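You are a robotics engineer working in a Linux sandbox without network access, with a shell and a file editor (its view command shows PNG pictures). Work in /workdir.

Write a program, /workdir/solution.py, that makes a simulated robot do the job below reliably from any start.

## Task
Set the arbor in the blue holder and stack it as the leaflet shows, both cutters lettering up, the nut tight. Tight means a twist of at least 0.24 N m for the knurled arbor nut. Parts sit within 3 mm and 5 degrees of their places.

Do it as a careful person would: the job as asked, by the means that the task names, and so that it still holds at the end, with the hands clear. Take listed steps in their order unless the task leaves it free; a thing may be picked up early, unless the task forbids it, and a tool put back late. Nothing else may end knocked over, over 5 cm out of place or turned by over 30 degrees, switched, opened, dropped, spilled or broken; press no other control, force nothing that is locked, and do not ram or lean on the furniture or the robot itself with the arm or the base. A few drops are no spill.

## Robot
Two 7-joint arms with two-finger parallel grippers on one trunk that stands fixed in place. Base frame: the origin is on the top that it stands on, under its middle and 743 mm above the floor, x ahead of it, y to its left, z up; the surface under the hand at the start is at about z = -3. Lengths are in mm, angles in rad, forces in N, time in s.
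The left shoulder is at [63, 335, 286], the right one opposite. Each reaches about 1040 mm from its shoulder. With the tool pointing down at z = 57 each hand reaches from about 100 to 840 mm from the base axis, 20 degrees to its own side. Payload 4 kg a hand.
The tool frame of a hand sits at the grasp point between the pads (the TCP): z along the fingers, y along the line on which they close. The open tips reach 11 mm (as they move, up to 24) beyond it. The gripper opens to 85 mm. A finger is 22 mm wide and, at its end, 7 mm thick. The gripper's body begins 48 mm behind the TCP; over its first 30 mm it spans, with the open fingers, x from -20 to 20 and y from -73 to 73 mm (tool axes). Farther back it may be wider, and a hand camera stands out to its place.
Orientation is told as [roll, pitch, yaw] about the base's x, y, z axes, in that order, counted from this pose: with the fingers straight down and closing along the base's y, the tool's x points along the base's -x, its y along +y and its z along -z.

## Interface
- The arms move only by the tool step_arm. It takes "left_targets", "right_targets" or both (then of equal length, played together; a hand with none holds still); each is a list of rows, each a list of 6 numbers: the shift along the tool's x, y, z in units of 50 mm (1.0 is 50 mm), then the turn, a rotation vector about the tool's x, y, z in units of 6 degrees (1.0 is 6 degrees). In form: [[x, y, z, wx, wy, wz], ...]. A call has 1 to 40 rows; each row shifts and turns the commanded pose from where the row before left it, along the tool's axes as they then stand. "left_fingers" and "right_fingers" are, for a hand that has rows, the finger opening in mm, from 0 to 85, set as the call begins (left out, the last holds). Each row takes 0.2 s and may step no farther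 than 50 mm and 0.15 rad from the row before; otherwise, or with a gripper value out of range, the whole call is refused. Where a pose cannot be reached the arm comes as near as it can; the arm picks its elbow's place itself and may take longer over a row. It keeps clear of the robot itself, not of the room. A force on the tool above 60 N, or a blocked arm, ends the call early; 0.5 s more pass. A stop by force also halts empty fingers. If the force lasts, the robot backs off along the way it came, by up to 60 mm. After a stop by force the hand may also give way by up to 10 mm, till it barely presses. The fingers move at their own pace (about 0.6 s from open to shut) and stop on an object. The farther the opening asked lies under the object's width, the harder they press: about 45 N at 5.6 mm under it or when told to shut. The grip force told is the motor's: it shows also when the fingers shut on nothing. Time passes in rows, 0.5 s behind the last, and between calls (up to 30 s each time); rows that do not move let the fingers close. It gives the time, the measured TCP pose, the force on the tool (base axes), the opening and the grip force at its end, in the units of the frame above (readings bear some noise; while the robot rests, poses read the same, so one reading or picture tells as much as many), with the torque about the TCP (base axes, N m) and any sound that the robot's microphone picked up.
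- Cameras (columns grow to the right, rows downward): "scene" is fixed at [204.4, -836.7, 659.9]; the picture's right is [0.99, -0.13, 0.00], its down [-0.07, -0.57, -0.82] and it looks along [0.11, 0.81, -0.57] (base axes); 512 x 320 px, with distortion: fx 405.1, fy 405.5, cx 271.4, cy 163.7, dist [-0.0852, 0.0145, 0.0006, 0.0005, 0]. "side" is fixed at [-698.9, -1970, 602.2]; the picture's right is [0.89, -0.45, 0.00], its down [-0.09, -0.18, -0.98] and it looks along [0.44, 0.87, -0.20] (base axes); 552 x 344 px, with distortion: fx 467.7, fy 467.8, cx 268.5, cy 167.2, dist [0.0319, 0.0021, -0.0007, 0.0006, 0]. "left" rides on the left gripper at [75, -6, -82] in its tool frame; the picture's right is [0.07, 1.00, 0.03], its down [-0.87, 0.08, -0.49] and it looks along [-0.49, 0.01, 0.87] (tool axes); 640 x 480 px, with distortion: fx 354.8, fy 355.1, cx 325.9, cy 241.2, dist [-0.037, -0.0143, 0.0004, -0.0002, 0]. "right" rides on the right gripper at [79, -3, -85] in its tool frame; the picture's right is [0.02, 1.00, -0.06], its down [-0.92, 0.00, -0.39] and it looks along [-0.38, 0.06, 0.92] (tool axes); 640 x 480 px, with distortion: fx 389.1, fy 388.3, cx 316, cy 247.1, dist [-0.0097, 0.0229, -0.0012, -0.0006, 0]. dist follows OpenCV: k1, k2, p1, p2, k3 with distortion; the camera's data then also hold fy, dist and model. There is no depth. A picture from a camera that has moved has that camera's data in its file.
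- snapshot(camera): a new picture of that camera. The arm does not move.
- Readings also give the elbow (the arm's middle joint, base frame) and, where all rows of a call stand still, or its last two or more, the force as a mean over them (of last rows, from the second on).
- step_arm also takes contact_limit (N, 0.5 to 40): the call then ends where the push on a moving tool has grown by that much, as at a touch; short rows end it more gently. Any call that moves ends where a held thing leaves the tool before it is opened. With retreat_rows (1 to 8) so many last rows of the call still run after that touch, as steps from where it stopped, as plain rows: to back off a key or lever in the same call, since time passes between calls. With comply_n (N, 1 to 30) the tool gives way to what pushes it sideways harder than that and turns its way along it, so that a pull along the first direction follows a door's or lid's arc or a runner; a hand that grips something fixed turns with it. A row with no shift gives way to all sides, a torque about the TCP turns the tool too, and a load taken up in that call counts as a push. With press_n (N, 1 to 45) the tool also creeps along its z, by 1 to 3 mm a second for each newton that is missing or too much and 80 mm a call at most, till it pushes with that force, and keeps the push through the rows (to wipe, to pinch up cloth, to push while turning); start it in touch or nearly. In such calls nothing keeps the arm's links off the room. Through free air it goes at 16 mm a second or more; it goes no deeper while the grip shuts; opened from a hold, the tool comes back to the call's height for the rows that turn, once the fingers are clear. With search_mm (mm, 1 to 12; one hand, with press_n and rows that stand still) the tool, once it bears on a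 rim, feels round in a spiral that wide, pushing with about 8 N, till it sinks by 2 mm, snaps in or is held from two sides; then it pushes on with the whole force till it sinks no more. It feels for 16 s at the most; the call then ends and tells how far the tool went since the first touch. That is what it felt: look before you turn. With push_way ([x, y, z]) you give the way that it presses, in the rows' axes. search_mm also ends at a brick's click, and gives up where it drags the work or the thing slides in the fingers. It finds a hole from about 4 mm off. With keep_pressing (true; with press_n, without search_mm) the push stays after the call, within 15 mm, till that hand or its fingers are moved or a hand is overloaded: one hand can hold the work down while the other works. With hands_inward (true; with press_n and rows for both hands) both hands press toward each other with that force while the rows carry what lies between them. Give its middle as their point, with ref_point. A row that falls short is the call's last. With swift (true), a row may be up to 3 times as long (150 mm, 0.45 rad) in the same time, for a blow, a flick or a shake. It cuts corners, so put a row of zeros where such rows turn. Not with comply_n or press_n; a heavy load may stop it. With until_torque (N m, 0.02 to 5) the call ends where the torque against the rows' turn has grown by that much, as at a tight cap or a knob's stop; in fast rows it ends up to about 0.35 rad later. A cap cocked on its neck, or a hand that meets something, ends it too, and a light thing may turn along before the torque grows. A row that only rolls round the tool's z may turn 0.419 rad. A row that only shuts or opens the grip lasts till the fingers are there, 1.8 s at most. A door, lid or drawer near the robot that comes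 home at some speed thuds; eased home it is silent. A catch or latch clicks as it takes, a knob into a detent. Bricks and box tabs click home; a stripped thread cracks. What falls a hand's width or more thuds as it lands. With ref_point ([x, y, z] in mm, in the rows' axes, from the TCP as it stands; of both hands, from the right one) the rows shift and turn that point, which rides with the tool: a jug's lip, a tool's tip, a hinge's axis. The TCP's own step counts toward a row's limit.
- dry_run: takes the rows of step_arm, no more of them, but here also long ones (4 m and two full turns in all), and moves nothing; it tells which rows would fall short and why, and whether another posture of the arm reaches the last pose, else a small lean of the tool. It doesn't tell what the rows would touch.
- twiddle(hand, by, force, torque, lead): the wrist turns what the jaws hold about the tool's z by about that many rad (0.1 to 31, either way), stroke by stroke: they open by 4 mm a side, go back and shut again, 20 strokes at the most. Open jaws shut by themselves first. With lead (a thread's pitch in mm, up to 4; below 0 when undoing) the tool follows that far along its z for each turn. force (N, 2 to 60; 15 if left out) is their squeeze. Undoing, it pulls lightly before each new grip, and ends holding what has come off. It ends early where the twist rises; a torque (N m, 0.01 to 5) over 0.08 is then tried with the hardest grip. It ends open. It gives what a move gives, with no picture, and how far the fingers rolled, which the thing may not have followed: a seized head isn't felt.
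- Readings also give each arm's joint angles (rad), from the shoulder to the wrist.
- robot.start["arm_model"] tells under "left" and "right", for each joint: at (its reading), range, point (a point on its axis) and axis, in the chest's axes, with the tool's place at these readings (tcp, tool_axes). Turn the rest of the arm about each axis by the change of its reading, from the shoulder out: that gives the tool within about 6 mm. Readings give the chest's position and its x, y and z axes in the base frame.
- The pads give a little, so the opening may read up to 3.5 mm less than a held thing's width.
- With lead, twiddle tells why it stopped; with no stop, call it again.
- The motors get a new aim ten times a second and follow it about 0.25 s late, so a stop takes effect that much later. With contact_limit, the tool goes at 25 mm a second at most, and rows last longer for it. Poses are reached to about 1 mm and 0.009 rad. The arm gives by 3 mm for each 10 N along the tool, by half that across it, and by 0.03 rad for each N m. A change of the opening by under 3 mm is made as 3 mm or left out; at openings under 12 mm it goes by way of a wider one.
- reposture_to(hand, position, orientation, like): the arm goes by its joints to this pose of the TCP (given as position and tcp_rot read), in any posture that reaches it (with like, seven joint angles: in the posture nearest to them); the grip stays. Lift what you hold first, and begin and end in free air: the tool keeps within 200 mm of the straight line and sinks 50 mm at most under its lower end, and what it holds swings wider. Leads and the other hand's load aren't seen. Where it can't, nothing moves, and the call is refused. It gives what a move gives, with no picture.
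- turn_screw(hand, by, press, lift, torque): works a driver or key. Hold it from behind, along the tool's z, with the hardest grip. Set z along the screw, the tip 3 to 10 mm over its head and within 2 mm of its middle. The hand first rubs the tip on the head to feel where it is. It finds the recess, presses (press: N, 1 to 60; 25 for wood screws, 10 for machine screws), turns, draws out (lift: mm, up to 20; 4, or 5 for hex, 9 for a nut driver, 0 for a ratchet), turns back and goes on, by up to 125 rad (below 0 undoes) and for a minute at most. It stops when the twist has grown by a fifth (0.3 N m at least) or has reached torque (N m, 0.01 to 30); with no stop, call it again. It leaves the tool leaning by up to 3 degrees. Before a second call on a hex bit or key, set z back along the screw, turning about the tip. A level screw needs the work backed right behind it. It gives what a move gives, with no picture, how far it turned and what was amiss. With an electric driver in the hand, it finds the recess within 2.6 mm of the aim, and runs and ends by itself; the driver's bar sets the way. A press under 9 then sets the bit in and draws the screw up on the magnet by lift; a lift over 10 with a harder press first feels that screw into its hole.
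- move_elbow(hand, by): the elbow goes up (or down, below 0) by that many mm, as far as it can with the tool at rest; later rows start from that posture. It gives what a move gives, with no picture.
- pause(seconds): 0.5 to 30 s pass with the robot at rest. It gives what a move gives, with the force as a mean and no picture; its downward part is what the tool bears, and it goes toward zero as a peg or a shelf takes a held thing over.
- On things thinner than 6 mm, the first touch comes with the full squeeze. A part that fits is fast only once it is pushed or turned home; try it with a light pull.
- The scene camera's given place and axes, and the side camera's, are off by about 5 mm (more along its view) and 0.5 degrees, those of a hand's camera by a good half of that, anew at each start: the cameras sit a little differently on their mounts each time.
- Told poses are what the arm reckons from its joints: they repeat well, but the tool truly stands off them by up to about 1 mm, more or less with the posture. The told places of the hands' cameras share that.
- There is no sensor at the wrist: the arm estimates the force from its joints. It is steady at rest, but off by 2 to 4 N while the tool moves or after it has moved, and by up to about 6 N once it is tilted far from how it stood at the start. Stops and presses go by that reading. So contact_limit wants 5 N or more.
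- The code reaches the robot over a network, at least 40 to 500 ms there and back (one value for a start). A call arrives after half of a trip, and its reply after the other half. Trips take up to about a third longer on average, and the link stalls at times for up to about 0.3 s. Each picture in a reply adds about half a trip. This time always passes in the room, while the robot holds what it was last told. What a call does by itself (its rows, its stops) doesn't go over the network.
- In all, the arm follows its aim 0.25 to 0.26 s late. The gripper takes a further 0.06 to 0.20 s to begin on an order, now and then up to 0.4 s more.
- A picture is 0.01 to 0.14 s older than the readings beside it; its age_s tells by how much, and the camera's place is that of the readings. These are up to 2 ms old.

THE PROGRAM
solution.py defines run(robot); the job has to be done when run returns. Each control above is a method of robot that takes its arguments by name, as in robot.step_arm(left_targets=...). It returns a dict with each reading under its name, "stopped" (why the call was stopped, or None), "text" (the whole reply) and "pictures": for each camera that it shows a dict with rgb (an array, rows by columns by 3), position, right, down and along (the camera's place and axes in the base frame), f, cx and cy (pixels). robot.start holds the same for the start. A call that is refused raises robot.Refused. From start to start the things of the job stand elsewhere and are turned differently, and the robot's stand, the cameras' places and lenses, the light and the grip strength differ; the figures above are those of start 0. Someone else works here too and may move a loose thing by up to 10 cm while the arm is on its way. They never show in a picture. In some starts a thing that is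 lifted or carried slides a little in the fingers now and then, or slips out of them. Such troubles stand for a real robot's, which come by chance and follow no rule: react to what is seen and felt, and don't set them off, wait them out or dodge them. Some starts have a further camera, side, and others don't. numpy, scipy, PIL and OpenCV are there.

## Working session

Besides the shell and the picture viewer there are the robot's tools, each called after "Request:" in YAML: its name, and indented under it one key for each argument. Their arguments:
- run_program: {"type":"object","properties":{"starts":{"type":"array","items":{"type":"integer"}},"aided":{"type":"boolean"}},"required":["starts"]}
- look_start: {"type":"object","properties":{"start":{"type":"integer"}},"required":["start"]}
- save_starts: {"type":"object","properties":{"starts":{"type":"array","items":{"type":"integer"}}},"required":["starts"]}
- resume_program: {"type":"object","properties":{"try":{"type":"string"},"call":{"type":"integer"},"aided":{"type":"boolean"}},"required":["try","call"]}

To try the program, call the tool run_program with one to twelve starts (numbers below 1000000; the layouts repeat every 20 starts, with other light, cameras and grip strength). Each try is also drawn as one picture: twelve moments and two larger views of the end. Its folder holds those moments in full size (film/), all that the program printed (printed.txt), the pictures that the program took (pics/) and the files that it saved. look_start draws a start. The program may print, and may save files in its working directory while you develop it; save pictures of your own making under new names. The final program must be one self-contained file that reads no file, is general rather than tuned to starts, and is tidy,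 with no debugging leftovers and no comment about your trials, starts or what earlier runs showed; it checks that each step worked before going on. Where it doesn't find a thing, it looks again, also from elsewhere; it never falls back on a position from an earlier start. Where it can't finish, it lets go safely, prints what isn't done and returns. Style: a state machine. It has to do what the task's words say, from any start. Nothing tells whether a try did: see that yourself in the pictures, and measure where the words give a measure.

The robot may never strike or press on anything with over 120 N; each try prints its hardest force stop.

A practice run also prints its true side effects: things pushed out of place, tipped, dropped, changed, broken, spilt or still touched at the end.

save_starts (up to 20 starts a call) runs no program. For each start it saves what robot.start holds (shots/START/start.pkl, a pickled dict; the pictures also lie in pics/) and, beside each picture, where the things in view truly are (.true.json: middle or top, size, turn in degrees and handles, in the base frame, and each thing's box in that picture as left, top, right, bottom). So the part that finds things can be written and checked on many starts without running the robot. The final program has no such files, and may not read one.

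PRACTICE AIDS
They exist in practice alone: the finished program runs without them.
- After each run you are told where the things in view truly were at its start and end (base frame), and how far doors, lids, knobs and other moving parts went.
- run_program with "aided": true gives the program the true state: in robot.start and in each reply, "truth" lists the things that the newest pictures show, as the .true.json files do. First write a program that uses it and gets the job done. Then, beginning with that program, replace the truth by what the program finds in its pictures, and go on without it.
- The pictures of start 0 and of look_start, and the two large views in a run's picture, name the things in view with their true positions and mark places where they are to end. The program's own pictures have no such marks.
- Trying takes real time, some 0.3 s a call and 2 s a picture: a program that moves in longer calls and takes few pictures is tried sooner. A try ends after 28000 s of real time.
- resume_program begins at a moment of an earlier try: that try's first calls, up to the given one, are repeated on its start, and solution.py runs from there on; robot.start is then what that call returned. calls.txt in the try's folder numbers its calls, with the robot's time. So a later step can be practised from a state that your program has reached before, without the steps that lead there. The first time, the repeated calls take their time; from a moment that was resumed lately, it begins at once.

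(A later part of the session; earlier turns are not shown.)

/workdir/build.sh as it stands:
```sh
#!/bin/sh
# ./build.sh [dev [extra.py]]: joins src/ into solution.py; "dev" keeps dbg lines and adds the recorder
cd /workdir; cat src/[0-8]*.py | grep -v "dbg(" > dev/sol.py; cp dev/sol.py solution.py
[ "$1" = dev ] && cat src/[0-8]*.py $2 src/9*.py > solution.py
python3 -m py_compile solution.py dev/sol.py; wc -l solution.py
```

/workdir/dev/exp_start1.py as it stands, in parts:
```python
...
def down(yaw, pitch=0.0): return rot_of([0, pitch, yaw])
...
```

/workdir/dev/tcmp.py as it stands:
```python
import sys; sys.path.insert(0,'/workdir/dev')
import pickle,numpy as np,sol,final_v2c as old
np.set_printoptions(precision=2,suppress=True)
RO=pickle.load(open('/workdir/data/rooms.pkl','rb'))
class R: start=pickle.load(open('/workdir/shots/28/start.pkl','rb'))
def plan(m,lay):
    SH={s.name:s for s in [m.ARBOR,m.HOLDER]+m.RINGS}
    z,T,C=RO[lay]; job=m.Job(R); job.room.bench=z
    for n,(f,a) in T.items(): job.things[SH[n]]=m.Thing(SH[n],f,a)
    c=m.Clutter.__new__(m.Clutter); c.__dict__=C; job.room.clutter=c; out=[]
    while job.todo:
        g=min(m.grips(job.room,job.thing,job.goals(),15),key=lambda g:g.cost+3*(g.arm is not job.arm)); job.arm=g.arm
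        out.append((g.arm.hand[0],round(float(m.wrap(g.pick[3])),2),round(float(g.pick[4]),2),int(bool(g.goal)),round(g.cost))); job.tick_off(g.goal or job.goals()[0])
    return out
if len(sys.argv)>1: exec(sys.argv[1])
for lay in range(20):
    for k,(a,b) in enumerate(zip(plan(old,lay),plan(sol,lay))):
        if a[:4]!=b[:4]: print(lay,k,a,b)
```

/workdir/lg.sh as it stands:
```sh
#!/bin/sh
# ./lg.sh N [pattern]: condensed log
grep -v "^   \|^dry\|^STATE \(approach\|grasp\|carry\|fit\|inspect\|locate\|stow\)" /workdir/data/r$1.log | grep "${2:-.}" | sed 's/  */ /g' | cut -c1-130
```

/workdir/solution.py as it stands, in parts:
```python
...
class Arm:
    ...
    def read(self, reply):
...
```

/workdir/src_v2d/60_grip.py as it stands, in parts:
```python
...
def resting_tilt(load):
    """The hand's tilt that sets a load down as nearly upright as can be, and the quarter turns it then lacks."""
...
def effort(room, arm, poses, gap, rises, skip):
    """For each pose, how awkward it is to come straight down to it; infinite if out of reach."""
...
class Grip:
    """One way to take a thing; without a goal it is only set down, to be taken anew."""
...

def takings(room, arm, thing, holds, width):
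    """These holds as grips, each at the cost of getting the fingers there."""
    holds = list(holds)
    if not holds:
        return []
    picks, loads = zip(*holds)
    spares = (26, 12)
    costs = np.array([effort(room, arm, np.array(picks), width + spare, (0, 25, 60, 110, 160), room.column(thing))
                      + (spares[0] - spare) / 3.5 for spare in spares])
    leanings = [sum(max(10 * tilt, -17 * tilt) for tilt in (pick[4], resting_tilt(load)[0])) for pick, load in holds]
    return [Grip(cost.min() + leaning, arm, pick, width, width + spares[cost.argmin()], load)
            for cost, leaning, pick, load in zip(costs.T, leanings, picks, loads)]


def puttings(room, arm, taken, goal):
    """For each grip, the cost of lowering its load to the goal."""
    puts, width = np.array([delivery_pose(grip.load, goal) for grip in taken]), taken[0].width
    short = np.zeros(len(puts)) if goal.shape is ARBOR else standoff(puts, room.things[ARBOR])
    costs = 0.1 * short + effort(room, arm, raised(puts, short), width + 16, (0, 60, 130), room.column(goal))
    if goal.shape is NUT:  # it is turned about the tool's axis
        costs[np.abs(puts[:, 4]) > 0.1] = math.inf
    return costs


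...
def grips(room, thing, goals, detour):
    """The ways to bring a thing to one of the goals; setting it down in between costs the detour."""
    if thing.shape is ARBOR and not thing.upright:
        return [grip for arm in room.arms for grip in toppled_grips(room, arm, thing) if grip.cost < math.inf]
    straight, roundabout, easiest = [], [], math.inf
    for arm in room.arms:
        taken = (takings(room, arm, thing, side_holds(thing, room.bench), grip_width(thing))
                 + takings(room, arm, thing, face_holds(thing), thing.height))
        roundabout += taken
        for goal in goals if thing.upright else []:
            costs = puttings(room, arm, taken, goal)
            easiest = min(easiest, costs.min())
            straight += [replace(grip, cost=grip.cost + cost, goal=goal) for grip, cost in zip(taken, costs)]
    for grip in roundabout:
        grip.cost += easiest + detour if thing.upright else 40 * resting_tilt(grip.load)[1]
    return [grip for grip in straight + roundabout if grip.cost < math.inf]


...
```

```bash
cd /workdir && python3 - <<'E'
def sub(f,a,b):
    s=open(f).read(); assert s.count(a)==1,(f,a,s.count(a)); open(f,'w').write(s.replace(a,b))
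f='src/60_grip.py'
sub(f,'''def takings(room, arm, thing, holds, width):''','''def leaning(pick, load):
    """The cost of leaning the hand as it takes a load and as it puts it down."""
    return sum(max(10 * tilt, -17 * tilt) for tilt in (pick[4], resting_tilt(load)[0]))


def takings(room, arm, thing, holds, width):''')
sub(f,'''    leanings = [sum(max(10 * tilt, -17 * tilt) for tilt in (pick[4], resting_tilt(load)[0])) for pick, load in holds]
    return [Grip(cost.min() + leaning, arm, pick, width, width + spares[cost.argmin()], load)
            for cost, leaning, pick, load in zip(costs.T, leanings, picks, loads)]
''','''    return [Grip(cost.min() + leaning(pick, load), arm, pick, width, width + spares[cost.argmin()], load)
            for cost, pick, load in zip(costs.T, picks, loads)]
''')
sub(f,'''    """For each grip, the cost of lowering its load to the goal."""''','''    """For each grip, the cost of lowering its load to the goal; more if it has to slide the last bit by itself."""''')
sub(f,'costs = 0.1 * short + effort(','costs = 25 * (short > 0) + effort(')
sub(f,'''            easiest = min(easiest, costs.min())
            straight += [replace(grip, cost=grip.cost + cost, goal=goal) for grip, cost in zip(taken, costs)]
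''','''            for grip, cost in zip(taken, costs):
                easiest = min(easiest, cost + leaning(grip.pick, grip.load))
                straight.append(replace(grip, cost=grip.cost + cost, goal=goal))
''')
sub(f,'''            costs = puttings(room, arm, taken, goal)
            for grip, cost in zip(taken, costs):
''','''            for grip, cost in zip(taken, puttings(room, arm, taken, goal)):
''')
E
./build.sh; awk 'length>120' solution.py; OMP_NUM_THREADS=1 python3 dev/tcmp.py | awk '$2==1||$2==2'; ./build.sh dev
```

```text
1633 solution.py
0 2 ('r', 0.1, 0.0, 1, 2) ('r', -3.04, 0.62, 1, 24)
1 1 ('r', 1.88, 0.3, 1, 12) ('r', 2.5, 0.62, 1, 22)
1 2 ('l', -0.62, 0.0, 1, 4) ('l', -2.72, 0.62, 1, 21)
2 1 ('r', 1.25, -0.3, 1, 20) ('r', -2.52, 0.62, 1, 47)
3 2 ('l', 0.77, 0.0, 1, 3) ('l', -0.49, 0.62, 1, 20)
4 1 ('l', -1.01, -0.3, 1, 13) ('r', 2.34, 0.62, 1, 25)
4 2 ('l', -0.53, 0.3, 1, 10) ('l', -0.12, 0.62, 1, 21)
5 1 ('l', 0.67, 0.0, 1, 3) ('l', -2.68, 0.62, 1, 22)
5 2 ('l', 0.63, 0.0, 1, 2) ('l', -2.51, 0.62, 1, 21)
7 2 ('l', -3.03, 0.0, 1, 2) ('l', 0.53, 0.62, 1, 18)
8 2 ('l', -1.32, -0.3, 1, 12) ('l', 2.87, 0.62, 1, 31)
9 1 ('l', -1.32, 0.0, 1, 13) ('r', 2.24, 0.62, 1, 24)
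9 2 ('l', -0.71, 0.0, 1, 2) ('l', -2.81, 0.62, 1, 19)
10 1 ('r', -1.02, 0.0, 1, 8) ('r', 2.75, 0.62, 1, 23)
11 1 ('r', -0.05, 0.0, 1, 11) ('r', 2.68, 0.62, 1, 17)
11 2 ('r', -1.15, 0.0, 1, 2) ('r', 1.99, 0.62, 1, 21)
13 1 ('r', -0.24, 0.0, 1, 3) ('r', 2.9, 0.62, 1, 24)
14 1 ('l', -2.84, 0.0, 1, 3) ('r', -0.12, 0.62, 1, 20)
14 2 ('l', -2.17, 0.0, 1, 5) ('r', 2.44, 0.62, 1, 17)
15 1 ('l', -2.24, 0.0, 1, 6) ('r', -0.99, 0.62, 1, 23)
15 2 ('l', 0.74, 0.0, 1, 2) ('l', -2.4, 0.62, 1, 19)
16 1 ('l', 0.01, 0.0, 1, 3) ('l', -2.3, 0.62, 1, 25)
17 1 ('r', 2.47, 0.0, 1, 3) ('r', 2.47, 0.62, 1, 22)
17 2 ('r', -0.36, -0.3, 1, 14) ('r', 2.57, 0.62, 1, 34)
18 2 ('l', -2.14, 0.0, 1, 2) ('l', -2.14, 0.62, 1, 21)
19 1 ('l', -2.03, 0.0, 1, 3) ('l', -2.24, 0.62, 1, 22)
19 2 ('l', -0.71, 0.0, 1, 2) ('l', 0.55, 0.62, 1, 21)
1684 solution.py
```

Request:
run_program:
  starts: [301,302,304,305,310,314]

```text
start 301: the program ran to its end; ended at 621 s after 198 calls; force stops 0; side effects: none; picture: runs/047_start301/film.png
truly, at the start (base frame, mm): stub arbor middle [382.0, 52.0, 102.0], turned 88.0 degrees; short collar middle [206.0, 367.0, 3.0], turned 107.0 degrees; large slab cutter middle [232.0, -283.0, 10.0], turned 48.0 degrees; long collar middle [204.0, 21.0, 7.0], turned 159.0 degrees; small slab cutter middle [4.0, -106.0, 7.0], turned 129.0 degrees; running bush middle [304.0, -41.0, 4.0], turned 45.0 degrees; knurled arbor nut middle [217.0, 152.0, 6.0], turned -172.0 degrees; leaflet middle [555.0, 64.0, 132.0], turned -89.0 degrees; arbor block middle [360.0, 173.0, 24.0], turned -39.0 degrees; micrometer case middle [542.0, -418.0, 13.0], turned -64.0 degrees
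truly, at the end (base frame, mm): stub arbor middle [287.0, 41.0, 30.0], turned 81.0 degrees; short collar middle [287.0, 40.0, 41.0], turned 81.0 degrees; large slab cutter middle [287.0, 40.0, 60.0], turned 79.0 degrees; long collar middle [287.0, 40.0, 82.0], turned 82.0 degrees; small slab cutter middle [288.0, 40.0, 101.0], turned 80.0 degrees; running bush middle [287.0, 40.0, 118.0], turned 54.0 degrees; knurled arbor nut middle [287.0, 41.0, 133.0], turned -99.0 degrees
The arbor is stacked and its nut is tight.
real 600 pics 55

start 302: the program ran to its end; ended at 640 s after 199 calls; force stops 0; side effects: none; picture: runs/047_start302/film.png
truly, at the start (base frame, mm): stub arbor middle [223.0, 62.0, 96.0], turned -144.0 degrees; short collar middle [109.0, 58.0, -3.0], turned 144.0 degrees; large slab cutter middle [382.0, -51.0, 3.0], turned -12.0 degrees; long collar middle [218.0, 286.0, 0.0], turned -58.0 degrees; small slab cutter middle [401.0, 62.0, 1.0], turned 101.0 degrees; running bush middle [272.0, 176.0, -2.0], turned 94.0 degrees; knurled arbor nut middle [254.0, -83.0, -1.0], turned -18.0 degrees; leaflet middle [585.0, 146.0, 134.0], turned -92.0 degrees; arbor block middle [397.0, 281.0, 36.0], turned 124.0 degrees; micrometer case middle [636.0, -301.0, 6.0], turned -104.0 degrees
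truly, at the end (base frame, mm): stub arbor middle [324.0, 122.0, 24.0], turned -92.0 degrees; short collar middle [324.0, 122.0, 35.0], turned -93.0 degrees; large slab cutter middle [324.0, 122.0, 53.0], turned -91.0 degrees; long collar middle [324.0, 122.0, 75.0], turned -94.0 degrees; small slab cutter middle [324.0, 122.0, 94.0], turned -96.0 degrees; running bush middle [324.0, 121.0, 111.0], turned 51.0 degrees; knurled arbor nut middle [324.0, 122.0, 127.0], turned -121.0 degrees
The arbor is stacked and its nut is tight.
real 600 pics 55

start 304: the program ran to its end; ended at 846 s after 279 calls; force stops 0; side effects: none; picture: runs/047_start304/film.png
truly, at the start (base frame, mm): 
truly, at the end (base frame, mm): stub arbor middle [287.0, -36.0, 32.0], turned -103.0 degrees; short collar middle [287.0, -37.0, 43.0], turned -102.0 degrees; large slab cutter middle [287.0, -37.0, 62.0], turned -103.0 degrees; long collar middle [286.0, -36.0, 84.0], turned -99.0 degrees; small slab cutter middle [287.0, -37.0, 103.0], turned -103.0 degrees; running bush middle [287.0, -36.0, 120.0], turned -102.0 degrees; knurled arbor nut middle [287.0, -36.0, 136.0], turned -9.0 degrees
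grasp: the large cutter is not where it was
The arbor is stacked and its nut is tight.
real 690 pics 77

start 305: the program ran to its end; ended at 1140 s after 393 calls; force stops 0; side effects: none; picture: runs/047_start305/film.png
truly, at the start (base frame, mm): stub arbor middle [284.0, 186.0, 104.0], turned 35.0 degrees; short collar middle [305.0, -97.0, 5.0], turned 39.0 degrees; large slab cutter middle [411.0, -39.0, 12.0], turned 36.0 degrees; long collar middle [195.0, -44.0, 9.0], turned 87.0 degrees; small slab cutter middle [475.0, 101.0, 9.0], turned 111.0 degrees; running bush middle [548.0, 130.0, 6.0], turned -41.0 degrees; knurled arbor nut middle [202.0, 69.0, 8.0], turned -27.0 degrees; arbor block middle [384.0, 350.0, 26.0], turned -61.0 degrees
truly, at the end (base frame, mm): stub arbor middle [365.0, 109.0, 32.0], turned -95.0 degrees; short collar middle [365.0, 110.0, 43.0], turned -94.0 degrees; large slab cutter middle [365.0, 109.0, 62.0], turned -96.0 degrees; long collar middle [365.0, 109.0, 84.0], turned -97.0 degrees; small slab cutter middle [365.0, 109.0, 103.0], turned -96.0 degrees; running bush middle [365.0, 109.0, 120.0], turned 36.0 degrees; knurled arbor nut middle [365.0, 109.0, 136.0], turned -136.0 degrees
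grasp: the right hand has lost what it held
grasp: the left hand has lost what it held
grasp: the small cutter is not where it was
The arbor is stacked and its nut is tight.
real 997 pics 123

start 310: the program ran to its end; ended at 741 s after 218 calls; force stops 0; side effects: none; picture: runs/047_start310/film.png
truly, at the start (base frame, mm): stub arbor middle [78.0, 124.0, 100.0], turned -65.0 degrees; short collar middle [341.0, 158.0, 1.0], turned -83.0 degrees; large slab cutter middle [426.0, -24.0, 7.0], turned -34.0 degrees; long collar middle [215.0, 25.0, 4.0], turned -133.0 degrees; small slab cutter middle [386.0, 79.0, 5.0], turned -54.0 degrees; running bush middle [123.0, -15.0, 2.0], turned 35.0 degrees; knurled arbor nut middle [250.0, 148.0, 3.0], turned 90.0 degrees; leaflet middle [569.0, 157.0, 121.0], turned -84.0 degrees; anti-seize paste tin middle [510.0, 561.0, 23.0], turned -51.0 degrees; arbor block middle [307.0, 253.0, 40.0], turned -138.0 degrees
truly, at the end (base frame, mm): stub arbor middle [277.0, 78.0, 28.0], turned 97.0 degrees; short collar middle [277.0, 78.0, 38.0], turned 96.0 degrees; large slab cutter middle [277.0, 78.0, 57.0], turned 97.0 degrees; long collar middle [277.0, 78.0, 79.0], turned 98.0 degrees; small slab cutter middle [277.0, 78.0, 98.0], turned 96.0 degrees; running bush middle [277.0, 78.0, 115.0], turned -109.0 degrees; knurled arbor nut middle [277.0, 78.0, 131.0], turned -72.0 degrees
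The arbor is stacked and its nut is tight.
real 661 pics 60

start 314: the program ran to its end; ended at 674 s after 196 calls; force stops 0; side effects: none; picture: runs/047_start314/film.png
truly, at the start (base frame, mm): stub arbor middle [443.0, 25.0, 98.0], turned -99.0 degrees; short collar middle [303.0, 69.0, -1.0], turned -41.0 degrees; large slab cutter middle [364.0, 80.0, 6.0], turned -124.0 degrees; long collar middle [511.0, 334.0, 3.0], turned -153.0 degrees; small slab cutter middle [239.0, -175.0, 3.0], turned 69.0 degrees; running bush middle [352.0, -124.0, 0.0], turned 138.0 degrees; knurled arbor nut middle [319.0, -16.0, 2.0], turned -8.0 degrees; leaflet middle [649.0, 161.0, 135.0], turned -99.0 degrees; arbor block middle [423.0, 341.0, 38.0], turned -102.0 degrees; micrometer case middle [588.0, -373.0, 8.0], turned -153.0 degrees
truly, at the end (base frame, mm): stub arbor middle [353.0, 161.0, 26.0], turned -96.0 degrees; short collar middle [353.0, 161.0, 37.0], turned -96.0 degrees; large slab cutter middle [353.0, 161.0, 55.0], turned -97.0 degrees; long collar middle [353.0, 161.0, 77.0], turned -100.0 degrees; small slab cutter middle [353.0, 161.0, 97.0], turned -97.0 degrees; running bush middle [353.0, 161.0, 114.0], turned 45.0 degrees; knurled arbor nut middle [353.0, 161.0, 129.0], turned -115.0 degrees
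The arbor is stacked and its nut is tight.
real 608 pics 55
```

```bash
cd /workdir && ./get.sh m 047 && rm -rf src_v2e && cp -r src src_v2e; for s in 304 314 302; do echo == $s; ./lg.sh m$s | sed -n '/FOUND long/p;/FOUND holder/p;/choose long/,/choose small/p'; done; ./lg.sh m302 | sed -n '/choose small/,$p' | grep "SPUN\|SET\|TWIST"; sed -n '/STATE grasp long/,/STATE choose small/p' data/rm314.log | grep "^   t" | sed 's/  */ /g; s/q \[.*//'; sed -n 214,238p src/30_fit.py
```

```text
== 304
FOUND long collar [ 97.67 -32.15 -1.19] True -145 0.49
FOUND holder [286.89 -36.78 -1.19] True 76 0.52
FOUND holder [286.89 -36.78 -1.19] True 76 0.52
FOUND long collar [ 97.89 -32.16 -1.19] True -145 0.48
STATE choose long collar
GRIP left 166 [ 98.4 -37.68 27.1 -1.48 -0.3 ] 54.0 straight
NEAR [ 97.9 -32.05 -1.19] 0.54
SPUN -145 True 0.54
NEAR [ 97.36 -32.04 -1.19] 0.53
SPUN -146 True 0.52
BASE [-2.24 0.41 2.29] [ 0.36 -1.1 0.43] 0.63
LOAD [-0.64 -0.03 -0.06] [-0.19 0.77 -0.7 ] 0.56 0.58 
FIT 10 0.0 [-0.34 0.84 -0.19] 0
SET [-0.97 0.88 0. ] 1.9 0.38
STATE choose small cutter
== 314
FOUND long collar [510.85 333.02 -7.03] True -154 0.44
FOUND holder [352.89 160.31 -7.03] True -98 0.5
STATE choose long collar
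GRIP left 26 [510.85 333.02 19.07 0.67 0. ] 54.0 straight
NEAR [510.97 333.15 -7.03] 0.62
SPUN -154 True 0.54
NEAR [511.36 333.36 -7.03] 0.48
SPUN -154 True 0.49
BASE [-1.47 0.06 2.03] [-0.25 -1.54 -1.73] 0.51
LOAD [ 0.22 0.34 -0.25] [ 0.14 -0.31 5.33] 0.52 0.57 
FIT 10 0.0 [ 0.13 -0.29 0.1 ] 0
SET [ 0.38 -0.26 0. ] -2.9 0.35
STATE choose small cutter
== 302
FOUND long collar [219.03 286.61 -8.5 ] True -59 0.46
FOUND holder [324.01 122.06 -8.5 ] True 88 0.55
STATE choose long collar
GRIP right 2 [219.03 286.61 17.6 -0.41 0. ] 54.0 straight
NEAR [218.54 286.79 -8.5 ] 0.53
SPUN -59 True 0.5
NEAR [218.93 285.83 -8.5 ] 0.48
SPUN -58 True 0.48
BASE [-2.14 0.09 2.46] [-0.19 -1.62 0.8 ] 0.47
LOAD [-0.42 -0.01 0.08] [ 0.79 -1. -2.64] 0.55 0.58 
FIT 10 0.0 [-0.21 -0.6 0. ] 0
SET [-0.89 0.65 0. ] 1.2 0.34
STATE choose small cutter
SPUN 101 True 0.47
SPUN 101 True 0.48
SET [-0.46 -0.36 0. ] -0.5 0.32
SET [0.55 0.53 0. ] 1.0 0.36
SPUN 0 True 0.65
SPUN -6 True 0.59
TWIST None 6.3 6.3
TWIST None 4.8 3.9
TWIST None 1.4 1.5
TWIST the twist at the wrist rose to the torque asked for -1.7 -0.3
SET [-0.28 -0.45 0. ] -0.9 0.68
 t307.2 l [510.8 333.1 62.7] [0.669, 0.004] lean 0.000 g 54.5 F [1.4 1.1 1.6] T [-0.23 0.22 0.34] 
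 t312.0 l [510.4 333. 19.8] [0.669, -0.005] lean 0.000 g 54.5 F [1.6 1.3 1.2] T [-0.05 0.4 0.33] 
 t313.4 l [511.3 333.3 19. ] [0.669, 0.004] lean 0.000 g 54.5 F [1.7 0.7 0.6] T [-0.01 0.45 0.3 ] 
 t316.1 l [511.3 333.3 19. ] [0.669, 0.004] lean 0.000 g 28.1 F [1.7 1.4 0.5] T [-0.08 0.42 0.28] 
 t318.8 l [511.5 333.5 183.1] [0.669, 0.002] lean 0.000 g 28.1 F [ 0.7 0.1 -0.7] T [0.06 0.21 0.25] 
 t322.3 l [353.8 159.7 172.7] [1.648, 0.007] lean -0.003 g 28.1 F [1.7 1.2 1.7] T [-0.17 0.34 0.25] 
 t323.7 l [353.1 160.5 171.5] [1.648, 0.0] lean 0.000 g 28.1 F [1.2 0.9 0.7] T [-0.1 0.28 0.19] 
 t331.9 l [353. 160.3 94.1] [1.648, 0.0] lean 0.000 g 28.1 F [0.7 0.6 1.7] T [-0.2 0.31 0.25] 
 t333.7 l [353. 160.3 94.1] [1.648, 0.0] lean 0.000 g 44.9 F [0.8 0.9 1.6] T [-0.21 0.31 0.24] 
 t335.5 l [352.6 161.1 182.8] [1.648, 0.0] lean 0.000 g 44.9 F [ 0.9 0.3 -0.3] T [0.06 0.22 0.14] 
def keyway_side(ring, views):
    """The ring, turned to where the nearest views show its keyway."""
    def distance(view):
        return np.linalg.norm(view.eye - ring.middle)

    votes = np.zeros(len(SPINS))
    for view in sorted((view for view in views if view.shows(ring, 0.8)), key=distance)[:8]:
        seen = refine(ring, [view], leeway(across=0.8, growth=0.015), rounds=5)
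        votes += (spin_agreement(seen, [view]) + 0.25 * notch_signs(seen, view)) * max(seen.score, 0) / distance(view)
    return ring.spun(SPINS[votes.argmax()])


def keyed_round(thing, views):
    """A standing thing, turned to where its key or keyway shows."""
    if thing.shape in RINGS and thing.shape.keyed:
        return keyway_side(thing, views)
    return key_side(thing, views) if thing.shape is ARBOR else thing


def fit_standing(thing, views):
    """The best fit of a thing that stands on either end at about this place."""
    return best_of(best_spin(refine(best_spin(stance, views), views, leeway(across=1.5, spin=0.05), rounds=4), views)
                   for stance in stances(thing))
```

```bash
cd /workdir && ./build.sh && md5sum solution.py && cp solution.py dev/final_v2e.py; grep -n "dbg\|open(\|pickle\|truth" solution.py; python3 -m pyflakes solution.py 2>&1 | head; diff dev/final_v2c.py solution.py | grep "^>"
```

```text
1633 solution.py
efbae3441400dab843b6f98d32f31b5f  solution.py
python3.13: No module named pyflakes
> HAND_BODY = np.vstack([
>     chain([0, -28, -69], [0, 28, -69], 21, 3),  # the palm
>     np.c_[circle(46, -96)[:-1:3], np.full(16, 13)],  # the wide rim behind it
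>     chain([0, 0, -120], [0, 0, -HAND_LENGTH], 44, 6),  # the wrist
>     chain([82, -22, -100], [82, 22, -100], 24, 3),  # the camera
> ])
> 
> 
>     """Balls that fill the hand's body and its fingers, in the tool's frame."""
>     balls = [HAND_BODY]
>         robot = np.vstack([TRUNK, placed(HAND_BODY, other.rest[None])[0],
> STEEP_SLANTS = (-0.3, -0.15, 0.0, 0.3, 0.62)  # these suit the stacking
> RIGHTING_SLANTS = (-0.4, 0.0, 0.45, 0.95, 1.17, 1.37, QUARTER)  # these take a ring that lies, leans or is upside down
> def standoff(poses, arbor):
>     bodies = (placed(HAND_BODY, raised(poses, rise)) for rise in rises)
>     clear = [(arbor.distance(body[..., :3]) - body[..., 3]).min(1) > 3 for body in bodies]
>     def likeness(self, other):
>         """1 for much the same grip, 0.5 if only the hand's lean differs, and otherwise 0."""
>         if apart(self.pick, other.pick) > 25 or abs(math.sin(self.pick[3] - other.pick[3])) > 0.45:
>             return 0
>         return 1 if tool_axes(self.pick)[:, 2] @ tool_axes(other.pick)[:, 2] > 0.98 else 0.5
> 
> 
> def leaning(pick, load):
>     """The cost of leaning the hand as it takes a load and as it puts it down."""
>     return sum(max(10 * tilt, -17 * tilt) for tilt in (pick[4], resting_tilt(load)[0]))
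>     return [Grip(cost.min() + leaning(pick, load), arm, pick, width, width + spares[cost.argmin()], load)
>             for cost, pick, load in zip(costs.T, picks, loads)]
>     """For each grip, the cost of lowering its load to the goal; more if it has to slide the last bit by itself."""
>     short = np.zeros(len(puts)) if goal.shape is ARBOR else standoff(puts, room.things[ARBOR])
>     costs = 25 * (short > 0) + effort(room, arm, raised(puts, short), width + 16, (0, 60, 130), room.column(goal))
>             for grip, cost in zip(taken, puttings(room, arm, taken, goal)):
>                 easiest = min(easiest, cost + leaning(grip.pick, grip.load))
>                 straight.append(replace(grip, cost=grip.cost + cost, goal=goal))
>                      + 30 * sum(grip.likeness(other) for other in self.fumbled))
>         short = 0 if goal.shape is ARBOR else standoff(put[None], self.things[ARBOR])[0]
```

Request:
run_program:
  starts: [320,303,306,307,308,309,311]

```text
start 320: the program ran to its end; ended at 710 s after 212 calls; force stops 0; side effects: none; picture: runs/048_start320/film.png
truly, at the start (base frame, mm): 
truly, at the end (base frame, mm): stub arbor middle [307.0, -99.0, 30.0], turned 102.0 degrees; short collar middle [307.0, -99.0, 41.0], turned 101.0 degrees; large slab cutter middle [307.0, -98.0, 59.0], turned 103.0 degrees; long collar middle [307.0, -99.0, 81.0], turned 101.0 degrees; small slab cutter middle [307.0, -99.0, 101.0], turned 102.0 degrees; running bush middle [307.0, -99.0, 118.0], turned -110.0 degrees; knurled arbor nut middle [307.0, -99.0, 133.0], turned 147.0 degrees
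The arbor is stacked and its nut is tight.

start 303: the program ran to its end; ended at 1107 s after 365 calls; force stops 0; side effects: none; picture: runs/048_start303/film.png
truly, at the start (base frame, mm): stub arbor middle [210.0, 243.0, 98.0], turned -169.0 degrees; short collar middle [327.0, -77.0, -1.0], turned -156.0 degrees; large slab cutter middle [266.0, -266.0, 6.0], turned -112.0 degrees; long collar middle [123.0, -172.0, 3.0], turned -152.0 degrees; small slab cutter middle [18.0, 148.0, 3.0], turned 136.0 degrees; running bush middle [364.0, -252.0, 0.0], turned 93.0 degrees; knurled arbor nut middle [192.0, -185.0, 2.0], turned 159.0 degrees; leaflet middle [513.0, -104.0, 128.0], turned -91.0 degrees; micrometer case middle [540.0, -561.0, 9.0], turned 42.0 degrees; arbor block middle [306.0, 123.0, 20.0], turned -133.0 degrees; anti-seize paste tin middle [531.0, 384.0, 27.0], turned -49.0 degrees
truly, at the end (base frame, mm): stub arbor middle [227.0, -79.0, 26.0], turned -89.0 degrees; short collar middle [227.0, -78.0, 37.0], turned -87.0 degrees; large slab cutter middle [227.0, -79.0, 56.0], turned -90.0 degrees; long collar middle [227.0, -79.0, 78.0], turned -91.0 degrees; small slab cutter middle [227.0, -78.0, 97.0], turned -89.0 degrees; running bush middle [227.0, -79.0, 114.0], turned 65.0 degrees; knurled arbor nut middle [227.0, -79.0, 130.0], turned 59.0 degrees
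grasp: the left hand has lost what it held
grasp: the left hand has lost what it held
The arbor is stacked and its nut is tight.

start 306: the program ran to its end; ended at 616 s after 199 calls; force stops 0; side effects: none; picture: runs/048_start306/film.png
truly, at the start (base frame, mm): stub arbor middle [356.0, -76.0, 97.0], turned -81.0 degrees; short collar middle [317.0, -29.0, -2.0], turned -46.0 degrees; large slab cutter middle [229.0, -92.0, 5.0], turned -53.0 degrees; long collar middle [306.0, 61.0, 2.0], turned 141.0 degrees; small slab cutter middle [143.0, 87.0, 2.0], turned -156.0 degrees; running bush middle [32.0, 114.0, -1.0], turned -121.0 degrees; knurled arbor nut middle [308.0, 205.0, 1.0], turned -51.0 degrees; leaflet middle [477.0, -159.0, 116.0], turned -133.0 degrees; arbor block middle [449.0, 148.0, 37.0], turned -165.0 degrees
truly, at the end (base frame, mm): stub arbor middle [241.0, 36.0, 25.0], turned 45.0 degrees; short collar middle [241.0, 36.0, 36.0], turned 44.0 degrees; large slab cutter middle [241.0, 36.0, 55.0], turned 46.0 degrees; long collar middle [241.0, 36.0, 77.0], turned 45.0 degrees; small slab cutter middle [241.0, 36.0, 96.0], turned 45.0 degrees; running bush middle [241.0, 36.0, 113.0], turned -71.0 degrees; knurled arbor nut middle [241.0, 36.0, 129.0], turned -20.0 degrees
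The arbor is stacked and its nut is tight.

start 307: the program ran to its end; ended at 707 s after 207 calls; force stops 0; side effects: none; picture: runs/048_start307/film.png
truly, at the start (base frame, mm): stub arbor middle [218.0, 12.0, 96.0], turned 55.0 degrees; short collar middle [417.0, -29.0, -3.0], turned 179.0 degrees; large slab cutter middle [457.0, -115.0, 3.0], turned 67.0 degrees; long collar middle [217.0, 145.0, 0.0], turned -100.0 degrees; small slab cutter middle [307.0, -109.0, 1.0], turned -153.0 degrees; running bush middle [331.0, -182.0, -2.0], turned 28.0 degrees; knurled arbor nut middle [178.0, -186.0, -1.0], turned -143.0 degrees; micrometer case middle [607.0, -435.0, 6.0], turned -136.0 degrees; leaflet middle [652.0, -20.0, 117.0], turned -96.0 degrees; arbor block middle [363.0, 148.0, 18.0], turned -89.0 degrees
truly, at the end (base frame, mm): stub arbor middle [331.0, -1.0, 24.0], turned -94.0 degrees; short collar middle [331.0, -1.0, 35.0], turned -94.0 degrees; large slab cutter middle [331.0, -1.0, 53.0], turned -91.0 degrees; long collar middle [331.0, -1.0, 75.0], turned -92.0 degrees; small slab cutter middle [331.0, 0.0, 95.0], turned -93.0 degrees; running bush middle [331.0, -1.0, 112.0], turned -65.0 degrees; knurled arbor nut middle [331.0, -1.0, 127.0], turned 108.0 degrees
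The arbor is stacked and its nut is tight.

start 308: the program ran to its end; ended at 817 s after 270 calls; force stops 0; side effects: none; picture: runs/048_start308/film.png
truly, at the start (base frame, mm): stub arbor middle [354.0, -2.0, 104.0], turned -67.0 degrees; short collar middle [254.0, 35.0, 5.0], turned -30.0 degrees; large slab cutter middle [84.0, -90.0, 12.0], turned 20.0 degrees; long collar middle [461.0, 290.0, 9.0], turned 51.0 degrees; small slab cutter middle [185.0, 114.0, 9.0], turned 32.0 degrees; running bush middle [255.0, -61.0, 6.0], turned -9.0 degrees; knurled arbor nut middle [322.0, 413.0, 8.0], turned 85.0 degrees; leaflet middle [509.0, -89.0, 134.0], turned -135.0 degrees; arbor block middle [451.0, 188.0, 26.0], turned -134.0 degrees
truly, at the end (base frame, mm): stub arbor middle [294.0, 75.0, 32.0], turned 46.0 degrees; short collar middle [294.0, 75.0, 43.0], turned 48.0 degrees; large slab cutter middle [294.0, 75.0, 62.0], turned 45.0 degrees; long collar middle [294.0, 74.0, 84.0], turned 45.0 degrees; small slab cutter middle [294.0, 75.0, 103.0], turned 45.0 degrees; running bush middle [294.0, 75.0, 120.0], turned 38.0 degrees; knurled arbor nut middle [294.0, 75.0, 136.0], turned 113.0 degrees
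grasp: the long collar is not where it was
The arbor is stacked and its nut is tight.

start 309: the program ran to its end; ended at 962 s after 333 calls; force stops 0; side effects: none; picture: runs/048_start309/film.png
truly, at the start (base frame, mm): stub arbor middle [110.0, 34.0, 97.0], turned -153.0 degrees; short collar middle [358.0, -66.0, -2.0], turned 45.0 degrees; large slab cutter middle [217.0, -251.0, 4.0], turned -149.0 degrees; long collar middle [338.0, 98.0, 1.0], turned 156.0 degrees; small slab cutter middle [210.0, 18.0, 2.0], turned 13.0 degrees; running bush middle [361.0, 289.0, -1.0], turned -121.0 degrees; knurled arbor nut middle [187.0, -116.0, 0.0], turned -160.0 degrees; micrometer case middle [529.0, -535.0, 31.0], turned -77.0 degrees; leaflet middle [591.0, -127.0, 120.0], turned -102.0 degrees; arbor block middle [420.0, 163.0, 37.0], turned 52.0 degrees
truly, at the end (base frame, mm): stub arbor middle [307.0, -13.0, 25.0], turned -100.0 degrees; large slab cutter middle [308.0, -13.0, 54.0], turned -99.0 degrees; long collar middle [308.0, -13.0, 76.0], turned -99.0 degrees; small slab cutter middle [308.0, -13.0, 95.0], turned -100.0 degrees; running bush middle [307.0, -13.0, 112.0], turned 136.0 degrees; knurled arbor nut middle [307.0, -13.0, 128.0], turned 92.0 degrees
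grasp: the right hand has lost what it held
carry: the left hand has lost what it held
The arbor is stacked and its nut is tight.

start 311: the program ran to its end; ended at 739 s after 251 calls; force stops 0; side effects: none; picture: runs/048_start311/film.png
truly, at the start (base frame, mm): stub arbor middle [113.0, 107.0, 103.0], turned -65.0 degrees; short collar middle [183.0, 282.0, 4.0], turned -46.0 degrees; large slab cutter middle [429.0, -220.0, 10.0], turned -102.0 degrees; long collar middle [329.0, 112.0, 7.0], turned 124.0 degrees; small slab cutter middle [282.0, 154.0, 8.0], turned 67.0 degrees; running bush middle [409.0, 178.0, 5.0], turned 85.0 degrees; knurled arbor nut middle [365.0, -113.0, 6.0], turned -62.0 degrees; arbor block middle [412.0, 272.0, 25.0], turned -68.0 degrees; leaflet middle [646.0, 118.0, 140.0], turned -80.0 degrees; micrometer case middle [677.0, -322.0, 12.0], turned -96.0 degrees
truly, at the end (base frame, mm): stub arbor middle [356.0, 62.0, 31.0], turned -86.0 degrees; short collar middle [356.0, 62.0, 42.0], turned -86.0 degrees; large slab cutter middle [356.0, 62.0, 60.0], turned -88.0 degrees; long collar middle [356.0, 62.0, 82.0], turned -85.0 degrees; small slab cutter middle [356.0, 62.0, 102.0], turned -88.0 degrees; running bush middle [356.0, 62.0, 119.0], turned 175.0 degrees; knurled arbor nut middle [356.0, 62.0, 134.0], turned -155.0 degrees
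grasp: the nut is not where it was
The arbor is stacked and its nut is tight.
```

Request:
run_program:
  starts: [312,313,315,316,317,318,319]

```text
start 312: the program ran to its end; ended at 707 s after 214 calls; force stops 0; side effects: none; picture: runs/049_start312/film.png
truly, at the start (base frame, mm): stub arbor middle [361.0, 9.0, 101.0], turned -19.0 degrees; short collar middle [242.0, -128.0, 2.0], turned 124.0 degrees; large slab cutter middle [413.0, 75.0, 9.0], turned 87.0 degrees; long collar middle [263.0, 99.0, 6.0], turned 10.0 degrees; small slab cutter middle [173.0, -45.0, 6.0], turned -171.0 degrees; running bush middle [403.0, -74.0, 3.0], turned -77.0 degrees; knurled arbor nut middle [446.0, 153.0, 5.0], turned -88.0 degrees; arbor block middle [414.0, 307.0, 23.0], turned -140.0 degrees; anti-seize paste tin middle [716.0, 399.0, 29.0], turned -78.0 degrees; leaflet middle [611.0, -17.0, 139.0], turned -103.0 degrees
truly, at the end (base frame, mm): stub arbor middle [325.0, 92.0, 29.0], turned 77.0 degrees; short collar middle [325.0, 92.0, 40.0], turned 77.0 degrees; large slab cutter middle [325.0, 92.0, 59.0], turned 76.0 degrees; long collar middle [325.0, 92.0, 81.0], turned 76.0 degrees; small slab cutter middle [325.0, 92.0, 100.0], turned 79.0 degrees; running bush middle [325.0, 92.0, 117.0], turned 1.0 degrees; knurled arbor nut middle [325.0, 92.0, 133.0], turned -19.0 degrees
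The arbor is stacked and its nut is tight.

start 313: the program ran to its end; ended at 681 s after 216 calls; force stops 0; side effects: none; picture: runs/049_start313/film.png
truly, at the start (base frame, mm): stub arbor middle [199.0, 513.0, 100.0], turned -163.0 degrees; short collar middle [346.0, 19.0, 1.0], turned -97.0 degrees; large slab cutter middle [304.0, 114.0, 7.0], turned -80.0 degrees; long collar middle [177.0, 135.0, 4.0], turned 46.0 degrees; small slab cutter middle [403.0, 91.0, 5.0], turned -112.0 degrees; running bush middle [167.0, 218.0, 2.0], turned -111.0 degrees; knurled arbor nut middle [301.0, 9.0, 3.0], turned 82.0 degrees; leaflet middle [538.0, 275.0, 137.0], turned -81.0 degrees; arbor block middle [236.0, 422.0, 22.0], turned -54.0 degrees; anti-seize paste tin middle [451.0, 675.0, 25.0], turned -53.0 degrees; micrometer case middle [652.0, -183.0, 10.0], turned -102.0 degrees
truly, at the end (base frame, mm): stub arbor middle [273.0, 196.0, 28.0], turned 103.0 degrees; short collar middle [273.0, 195.0, 38.0], turned 106.0 degrees; large slab cutter middle [273.0, 196.0, 57.0], turned 105.0 degrees; long collar middle [273.0, 195.0, 79.0], turned 103.0 degrees; small slab cutter middle [273.0, 196.0, 98.0], turned 102.0 degrees; running bush middle [273.0, 196.0, 115.0], turned -10.0 degrees; knurled arbor nut middle [273.0, 196.0, 131.0], turned 167.0 degrees
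The arbor is stacked and its nut is tight.

start 315: the program ran to its end; ended at 773 s after 261 calls; force stops 0; side effects: none; picture: runs/049_start315/film.png
truly, at the start (base frame, mm): stub arbor middle [174.0, -12.0, 104.0], turned -176.0 degrees; short collar middle [471.0, 88.0, 5.0], turned 54.0 degrees; large slab cutter middle [355.0, -179.0, 11.0], turned 91.0 degrees; long collar middle [474.0, 168.0, 8.0], turned 39.0 degrees; small slab cutter middle [307.0, 173.0, 9.0], turned 160.0 degrees; running bush middle [466.0, -105.0, 6.0], turned 42.0 degrees; knurled arbor nut middle [278.0, 102.0, 7.0], turned -74.0 degrees; arbor block middle [372.0, 281.0, 26.0], turned -134.0 degrees; leaflet middle [644.0, 99.0, 133.0], turned -91.0 degrees; micrometer case middle [668.0, -368.0, 14.0], turned -84.0 degrees; anti-seize paste tin middle [696.0, 519.0, 32.0], turned -126.0 degrees
truly, at the end (base frame, mm): stub arbor middle [354.0, 64.0, 32.0], turned -88.0 degrees; short collar middle [354.0, 64.0, 42.0], turned -87.0 degrees; large slab cutter middle [354.0, 64.0, 61.0], turned -89.0 degrees; long collar middle [354.0, 64.0, 83.0], turned -89.0 degrees; small slab cutter middle [354.0, 64.0, 102.0], turned -89.0 degrees; running bush middle [354.0, 64.0, 119.0], turned -51.0 degrees; knurled arbor nut middle [354.0, 64.0, 135.0], turned -173.0 degrees
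grasp: the left hand has lost what it held
The arbor is stacked and its nut is tight.

start 316: the program ran to its end; ended at 947 s after 331 calls; force stops 0; side effects: none; picture: runs/049_start316/film.png
truly, at the start (base frame, mm): stub arbor middle [411.0, -20.0, 97.0], turned -48.0 degrees; short collar middle [159.0, -164.0, -2.0], turned -85.0 degrees; large slab cutter middle [369.0, 292.0, 4.0], turned 166.0 degrees; long collar middle [219.0, 27.0, 1.0], turned -25.0 degrees; small slab cutter middle [319.0, -166.0, 2.0], turned 147.0 degrees; running bush middle [351.0, 96.0, -1.0], turned 69.0 degrees; knurled arbor nut middle [217.0, -110.0, 0.0], turned -108.0 degrees; arbor block middle [470.0, 172.0, 19.0], turned -165.0 degrees; leaflet middle [567.0, -117.0, 120.0], turned -128.0 degrees; anti-seize paste tin middle [800.0, 103.0, 21.0], turned -174.0 degrees
truly, at the end (base frame, mm): stub arbor middle [292.0, 33.0, 25.0], turned 49.0 degrees; short collar middle [291.0, 33.0, 36.0], turned 51.0 degrees; large slab cutter middle [291.0, 33.0, 54.0], turned 49.0 degrees; long collar middle [291.0, 33.0, 76.0], turned 50.0 degrees; small slab cutter middle [291.0, 33.0, 96.0], turned 50.0 degrees; running bush middle [291.0, 33.0, 113.0], turned 179.0 degrees; knurled arbor nut middle [292.0, 33.0, 128.0], turned 47.0 degrees
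grasp: the left hand has lost what it held
grasp: the small cutter is not where it was
The arbor is stacked and its nut is tight.

start 317: the program ran to its end; ended at 675 s after 206 calls; force stops 0; side effects: none; picture: runs/049_start317/film.png
truly, at the start (base frame, mm): stub arbor middle [180.0, 244.0, 99.0], turned -80.0 degrees; short collar middle [170.0, 151.0, 0.0], turned 105.0 degrees; large slab cutter middle [109.0, 231.0, 7.0], turned 123.0 degrees; long collar middle [284.0, 246.0, 4.0], turned 21.0 degrees; small slab cutter middle [203.0, -206.0, 4.0], turned 12.0 degrees; running bush middle [248.0, 183.0, 1.0], turned 174.0 degrees; knurled arbor nut middle [285.0, 26.0, 3.0], turned -97.0 degrees; arbor block middle [416.0, 361.0, 21.0], turned -47.0 degrees; leaflet middle [590.0, 263.0, 126.0], turned -103.0 degrees; anti-seize paste tin middle [660.0, 547.0, 24.0], turned -72.0 degrees
truly, at the end (base frame, mm): stub arbor middle [324.0, 142.0, 27.0], turned -89.0 degrees; large slab cutter middle [324.0, 141.0, 57.0], turned -90.0 degrees; long collar middle [324.0, 142.0, 79.0], turned -88.0 degrees; small slab cutter middle [324.0, 141.0, 98.0], turned -89.0 degrees; running bush middle [324.0, 141.0, 115.0], turned 15.0 degrees; knurled arbor nut middle [324.0, 142.0, 130.0], turned 161.0 degrees
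The arbor is stacked and its nut is tight.

start 318: the program ran to its end; ended at 658 s after 221 calls; force stops 0; side effects: none; picture: runs/049_start318/film.png
truly, at the start (base frame, mm): stub arbor middle [264.0, 90.0, 97.0], turned 110.0 degrees; short collar middle [135.0, 15.0, -2.0], turned 21.0 degrees; large slab cutter middle [261.0, -250.0, 5.0], turned 142.0 degrees; long collar middle [184.0, -58.0, 2.0], turned -173.0 degrees; small slab cutter middle [308.0, -113.0, 2.0], turned 43.0 degrees; running bush middle [67.0, 221.0, -1.0], turned -14.0 degrees; knurled arbor nut middle [140.0, -223.0, 1.0], turned -13.0 degrees; micrometer case middle [441.0, -465.0, 31.0], turned -161.0 degrees; leaflet middle [517.0, -62.0, 123.0], turned -106.0 degrees
truly, at the end (base frame, mm): stub arbor middle [229.0, 7.0, 25.0], turned 76.0 degrees; short collar middle [229.0, 6.0, 36.0], turned 74.0 degrees; large slab cutter middle [229.0, 6.0, 54.0], turned 74.0 degrees; long collar middle [229.0, 6.0, 76.0], turned 76.0 degrees; small slab cutter middle [229.0, 6.0, 96.0], turned 76.0 degrees; running bush middle [229.0, 7.0, 113.0], turned 123.0 degrees; knurled arbor nut middle [229.0, 7.0, 128.0], turned 112.0 degrees
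The arbor is stacked and its nut is tight.

start 319: the program ran to its end; ended at 1933 s after 873 calls; force stops 0; side effects: none; picture: runs/049_start319/film.png
truly, at the start (base frame, mm): stub arbor middle [276.0, 265.0, 103.0], turned -111.0 degrees; short collar middle [298.0, -159.0, 4.0], turned 136.0 degrees; large slab cutter middle [407.0, -42.0, 11.0], turned 68.0 degrees; long collar middle [404.0, 345.0, 8.0], turned -62.0 degrees; small slab cutter middle [200.0, -53.0, 8.0], turned 94.0 degrees; running bush middle [371.0, -169.0, 5.0], turned -161.0 degrees; knurled arbor nut middle [257.0, 29.0, 7.0], turned -44.0 degrees; arbor block middle [395.0, 223.0, 43.0], turned -72.0 degrees; leaflet middle [645.0, 111.0, 142.0], turned -93.0 degrees; micrometer case middle [584.0, -403.0, 14.0], turned -71.0 degrees
truly, at the end (base frame, mm): stub arbor middle [322.0, 65.0, 31.0], turned -93.0 degrees; short collar middle [322.0, 65.0, 42.0], turned -98.0 degrees; large slab cutter middle [321.0, 65.0, 61.0], turned -94.0 degrees; long collar middle [321.0, 65.0, 83.0], turned -89.0 degrees; small slab cutter middle [322.0, 65.0, 102.0], turned -93.0 degrees; running bush middle [321.0, 65.0, 119.0], turned -83.0 degrees; knurled arbor nut middle [426.0, -10.0, 7.0], turned -159.0 degrees
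carry: the left hand has lost what it held
grasp: the right hand has lost what it held
grasp: the left hand has lost what it held
grasp: the right hand has lost what it held
search: the nut is not to be seen
search: the nut is not to be seen
search: the nut is not to be seen
search: the nut is not to be seen
park: the left hand has lost what it held
Not done, still to be fitted: nut
```

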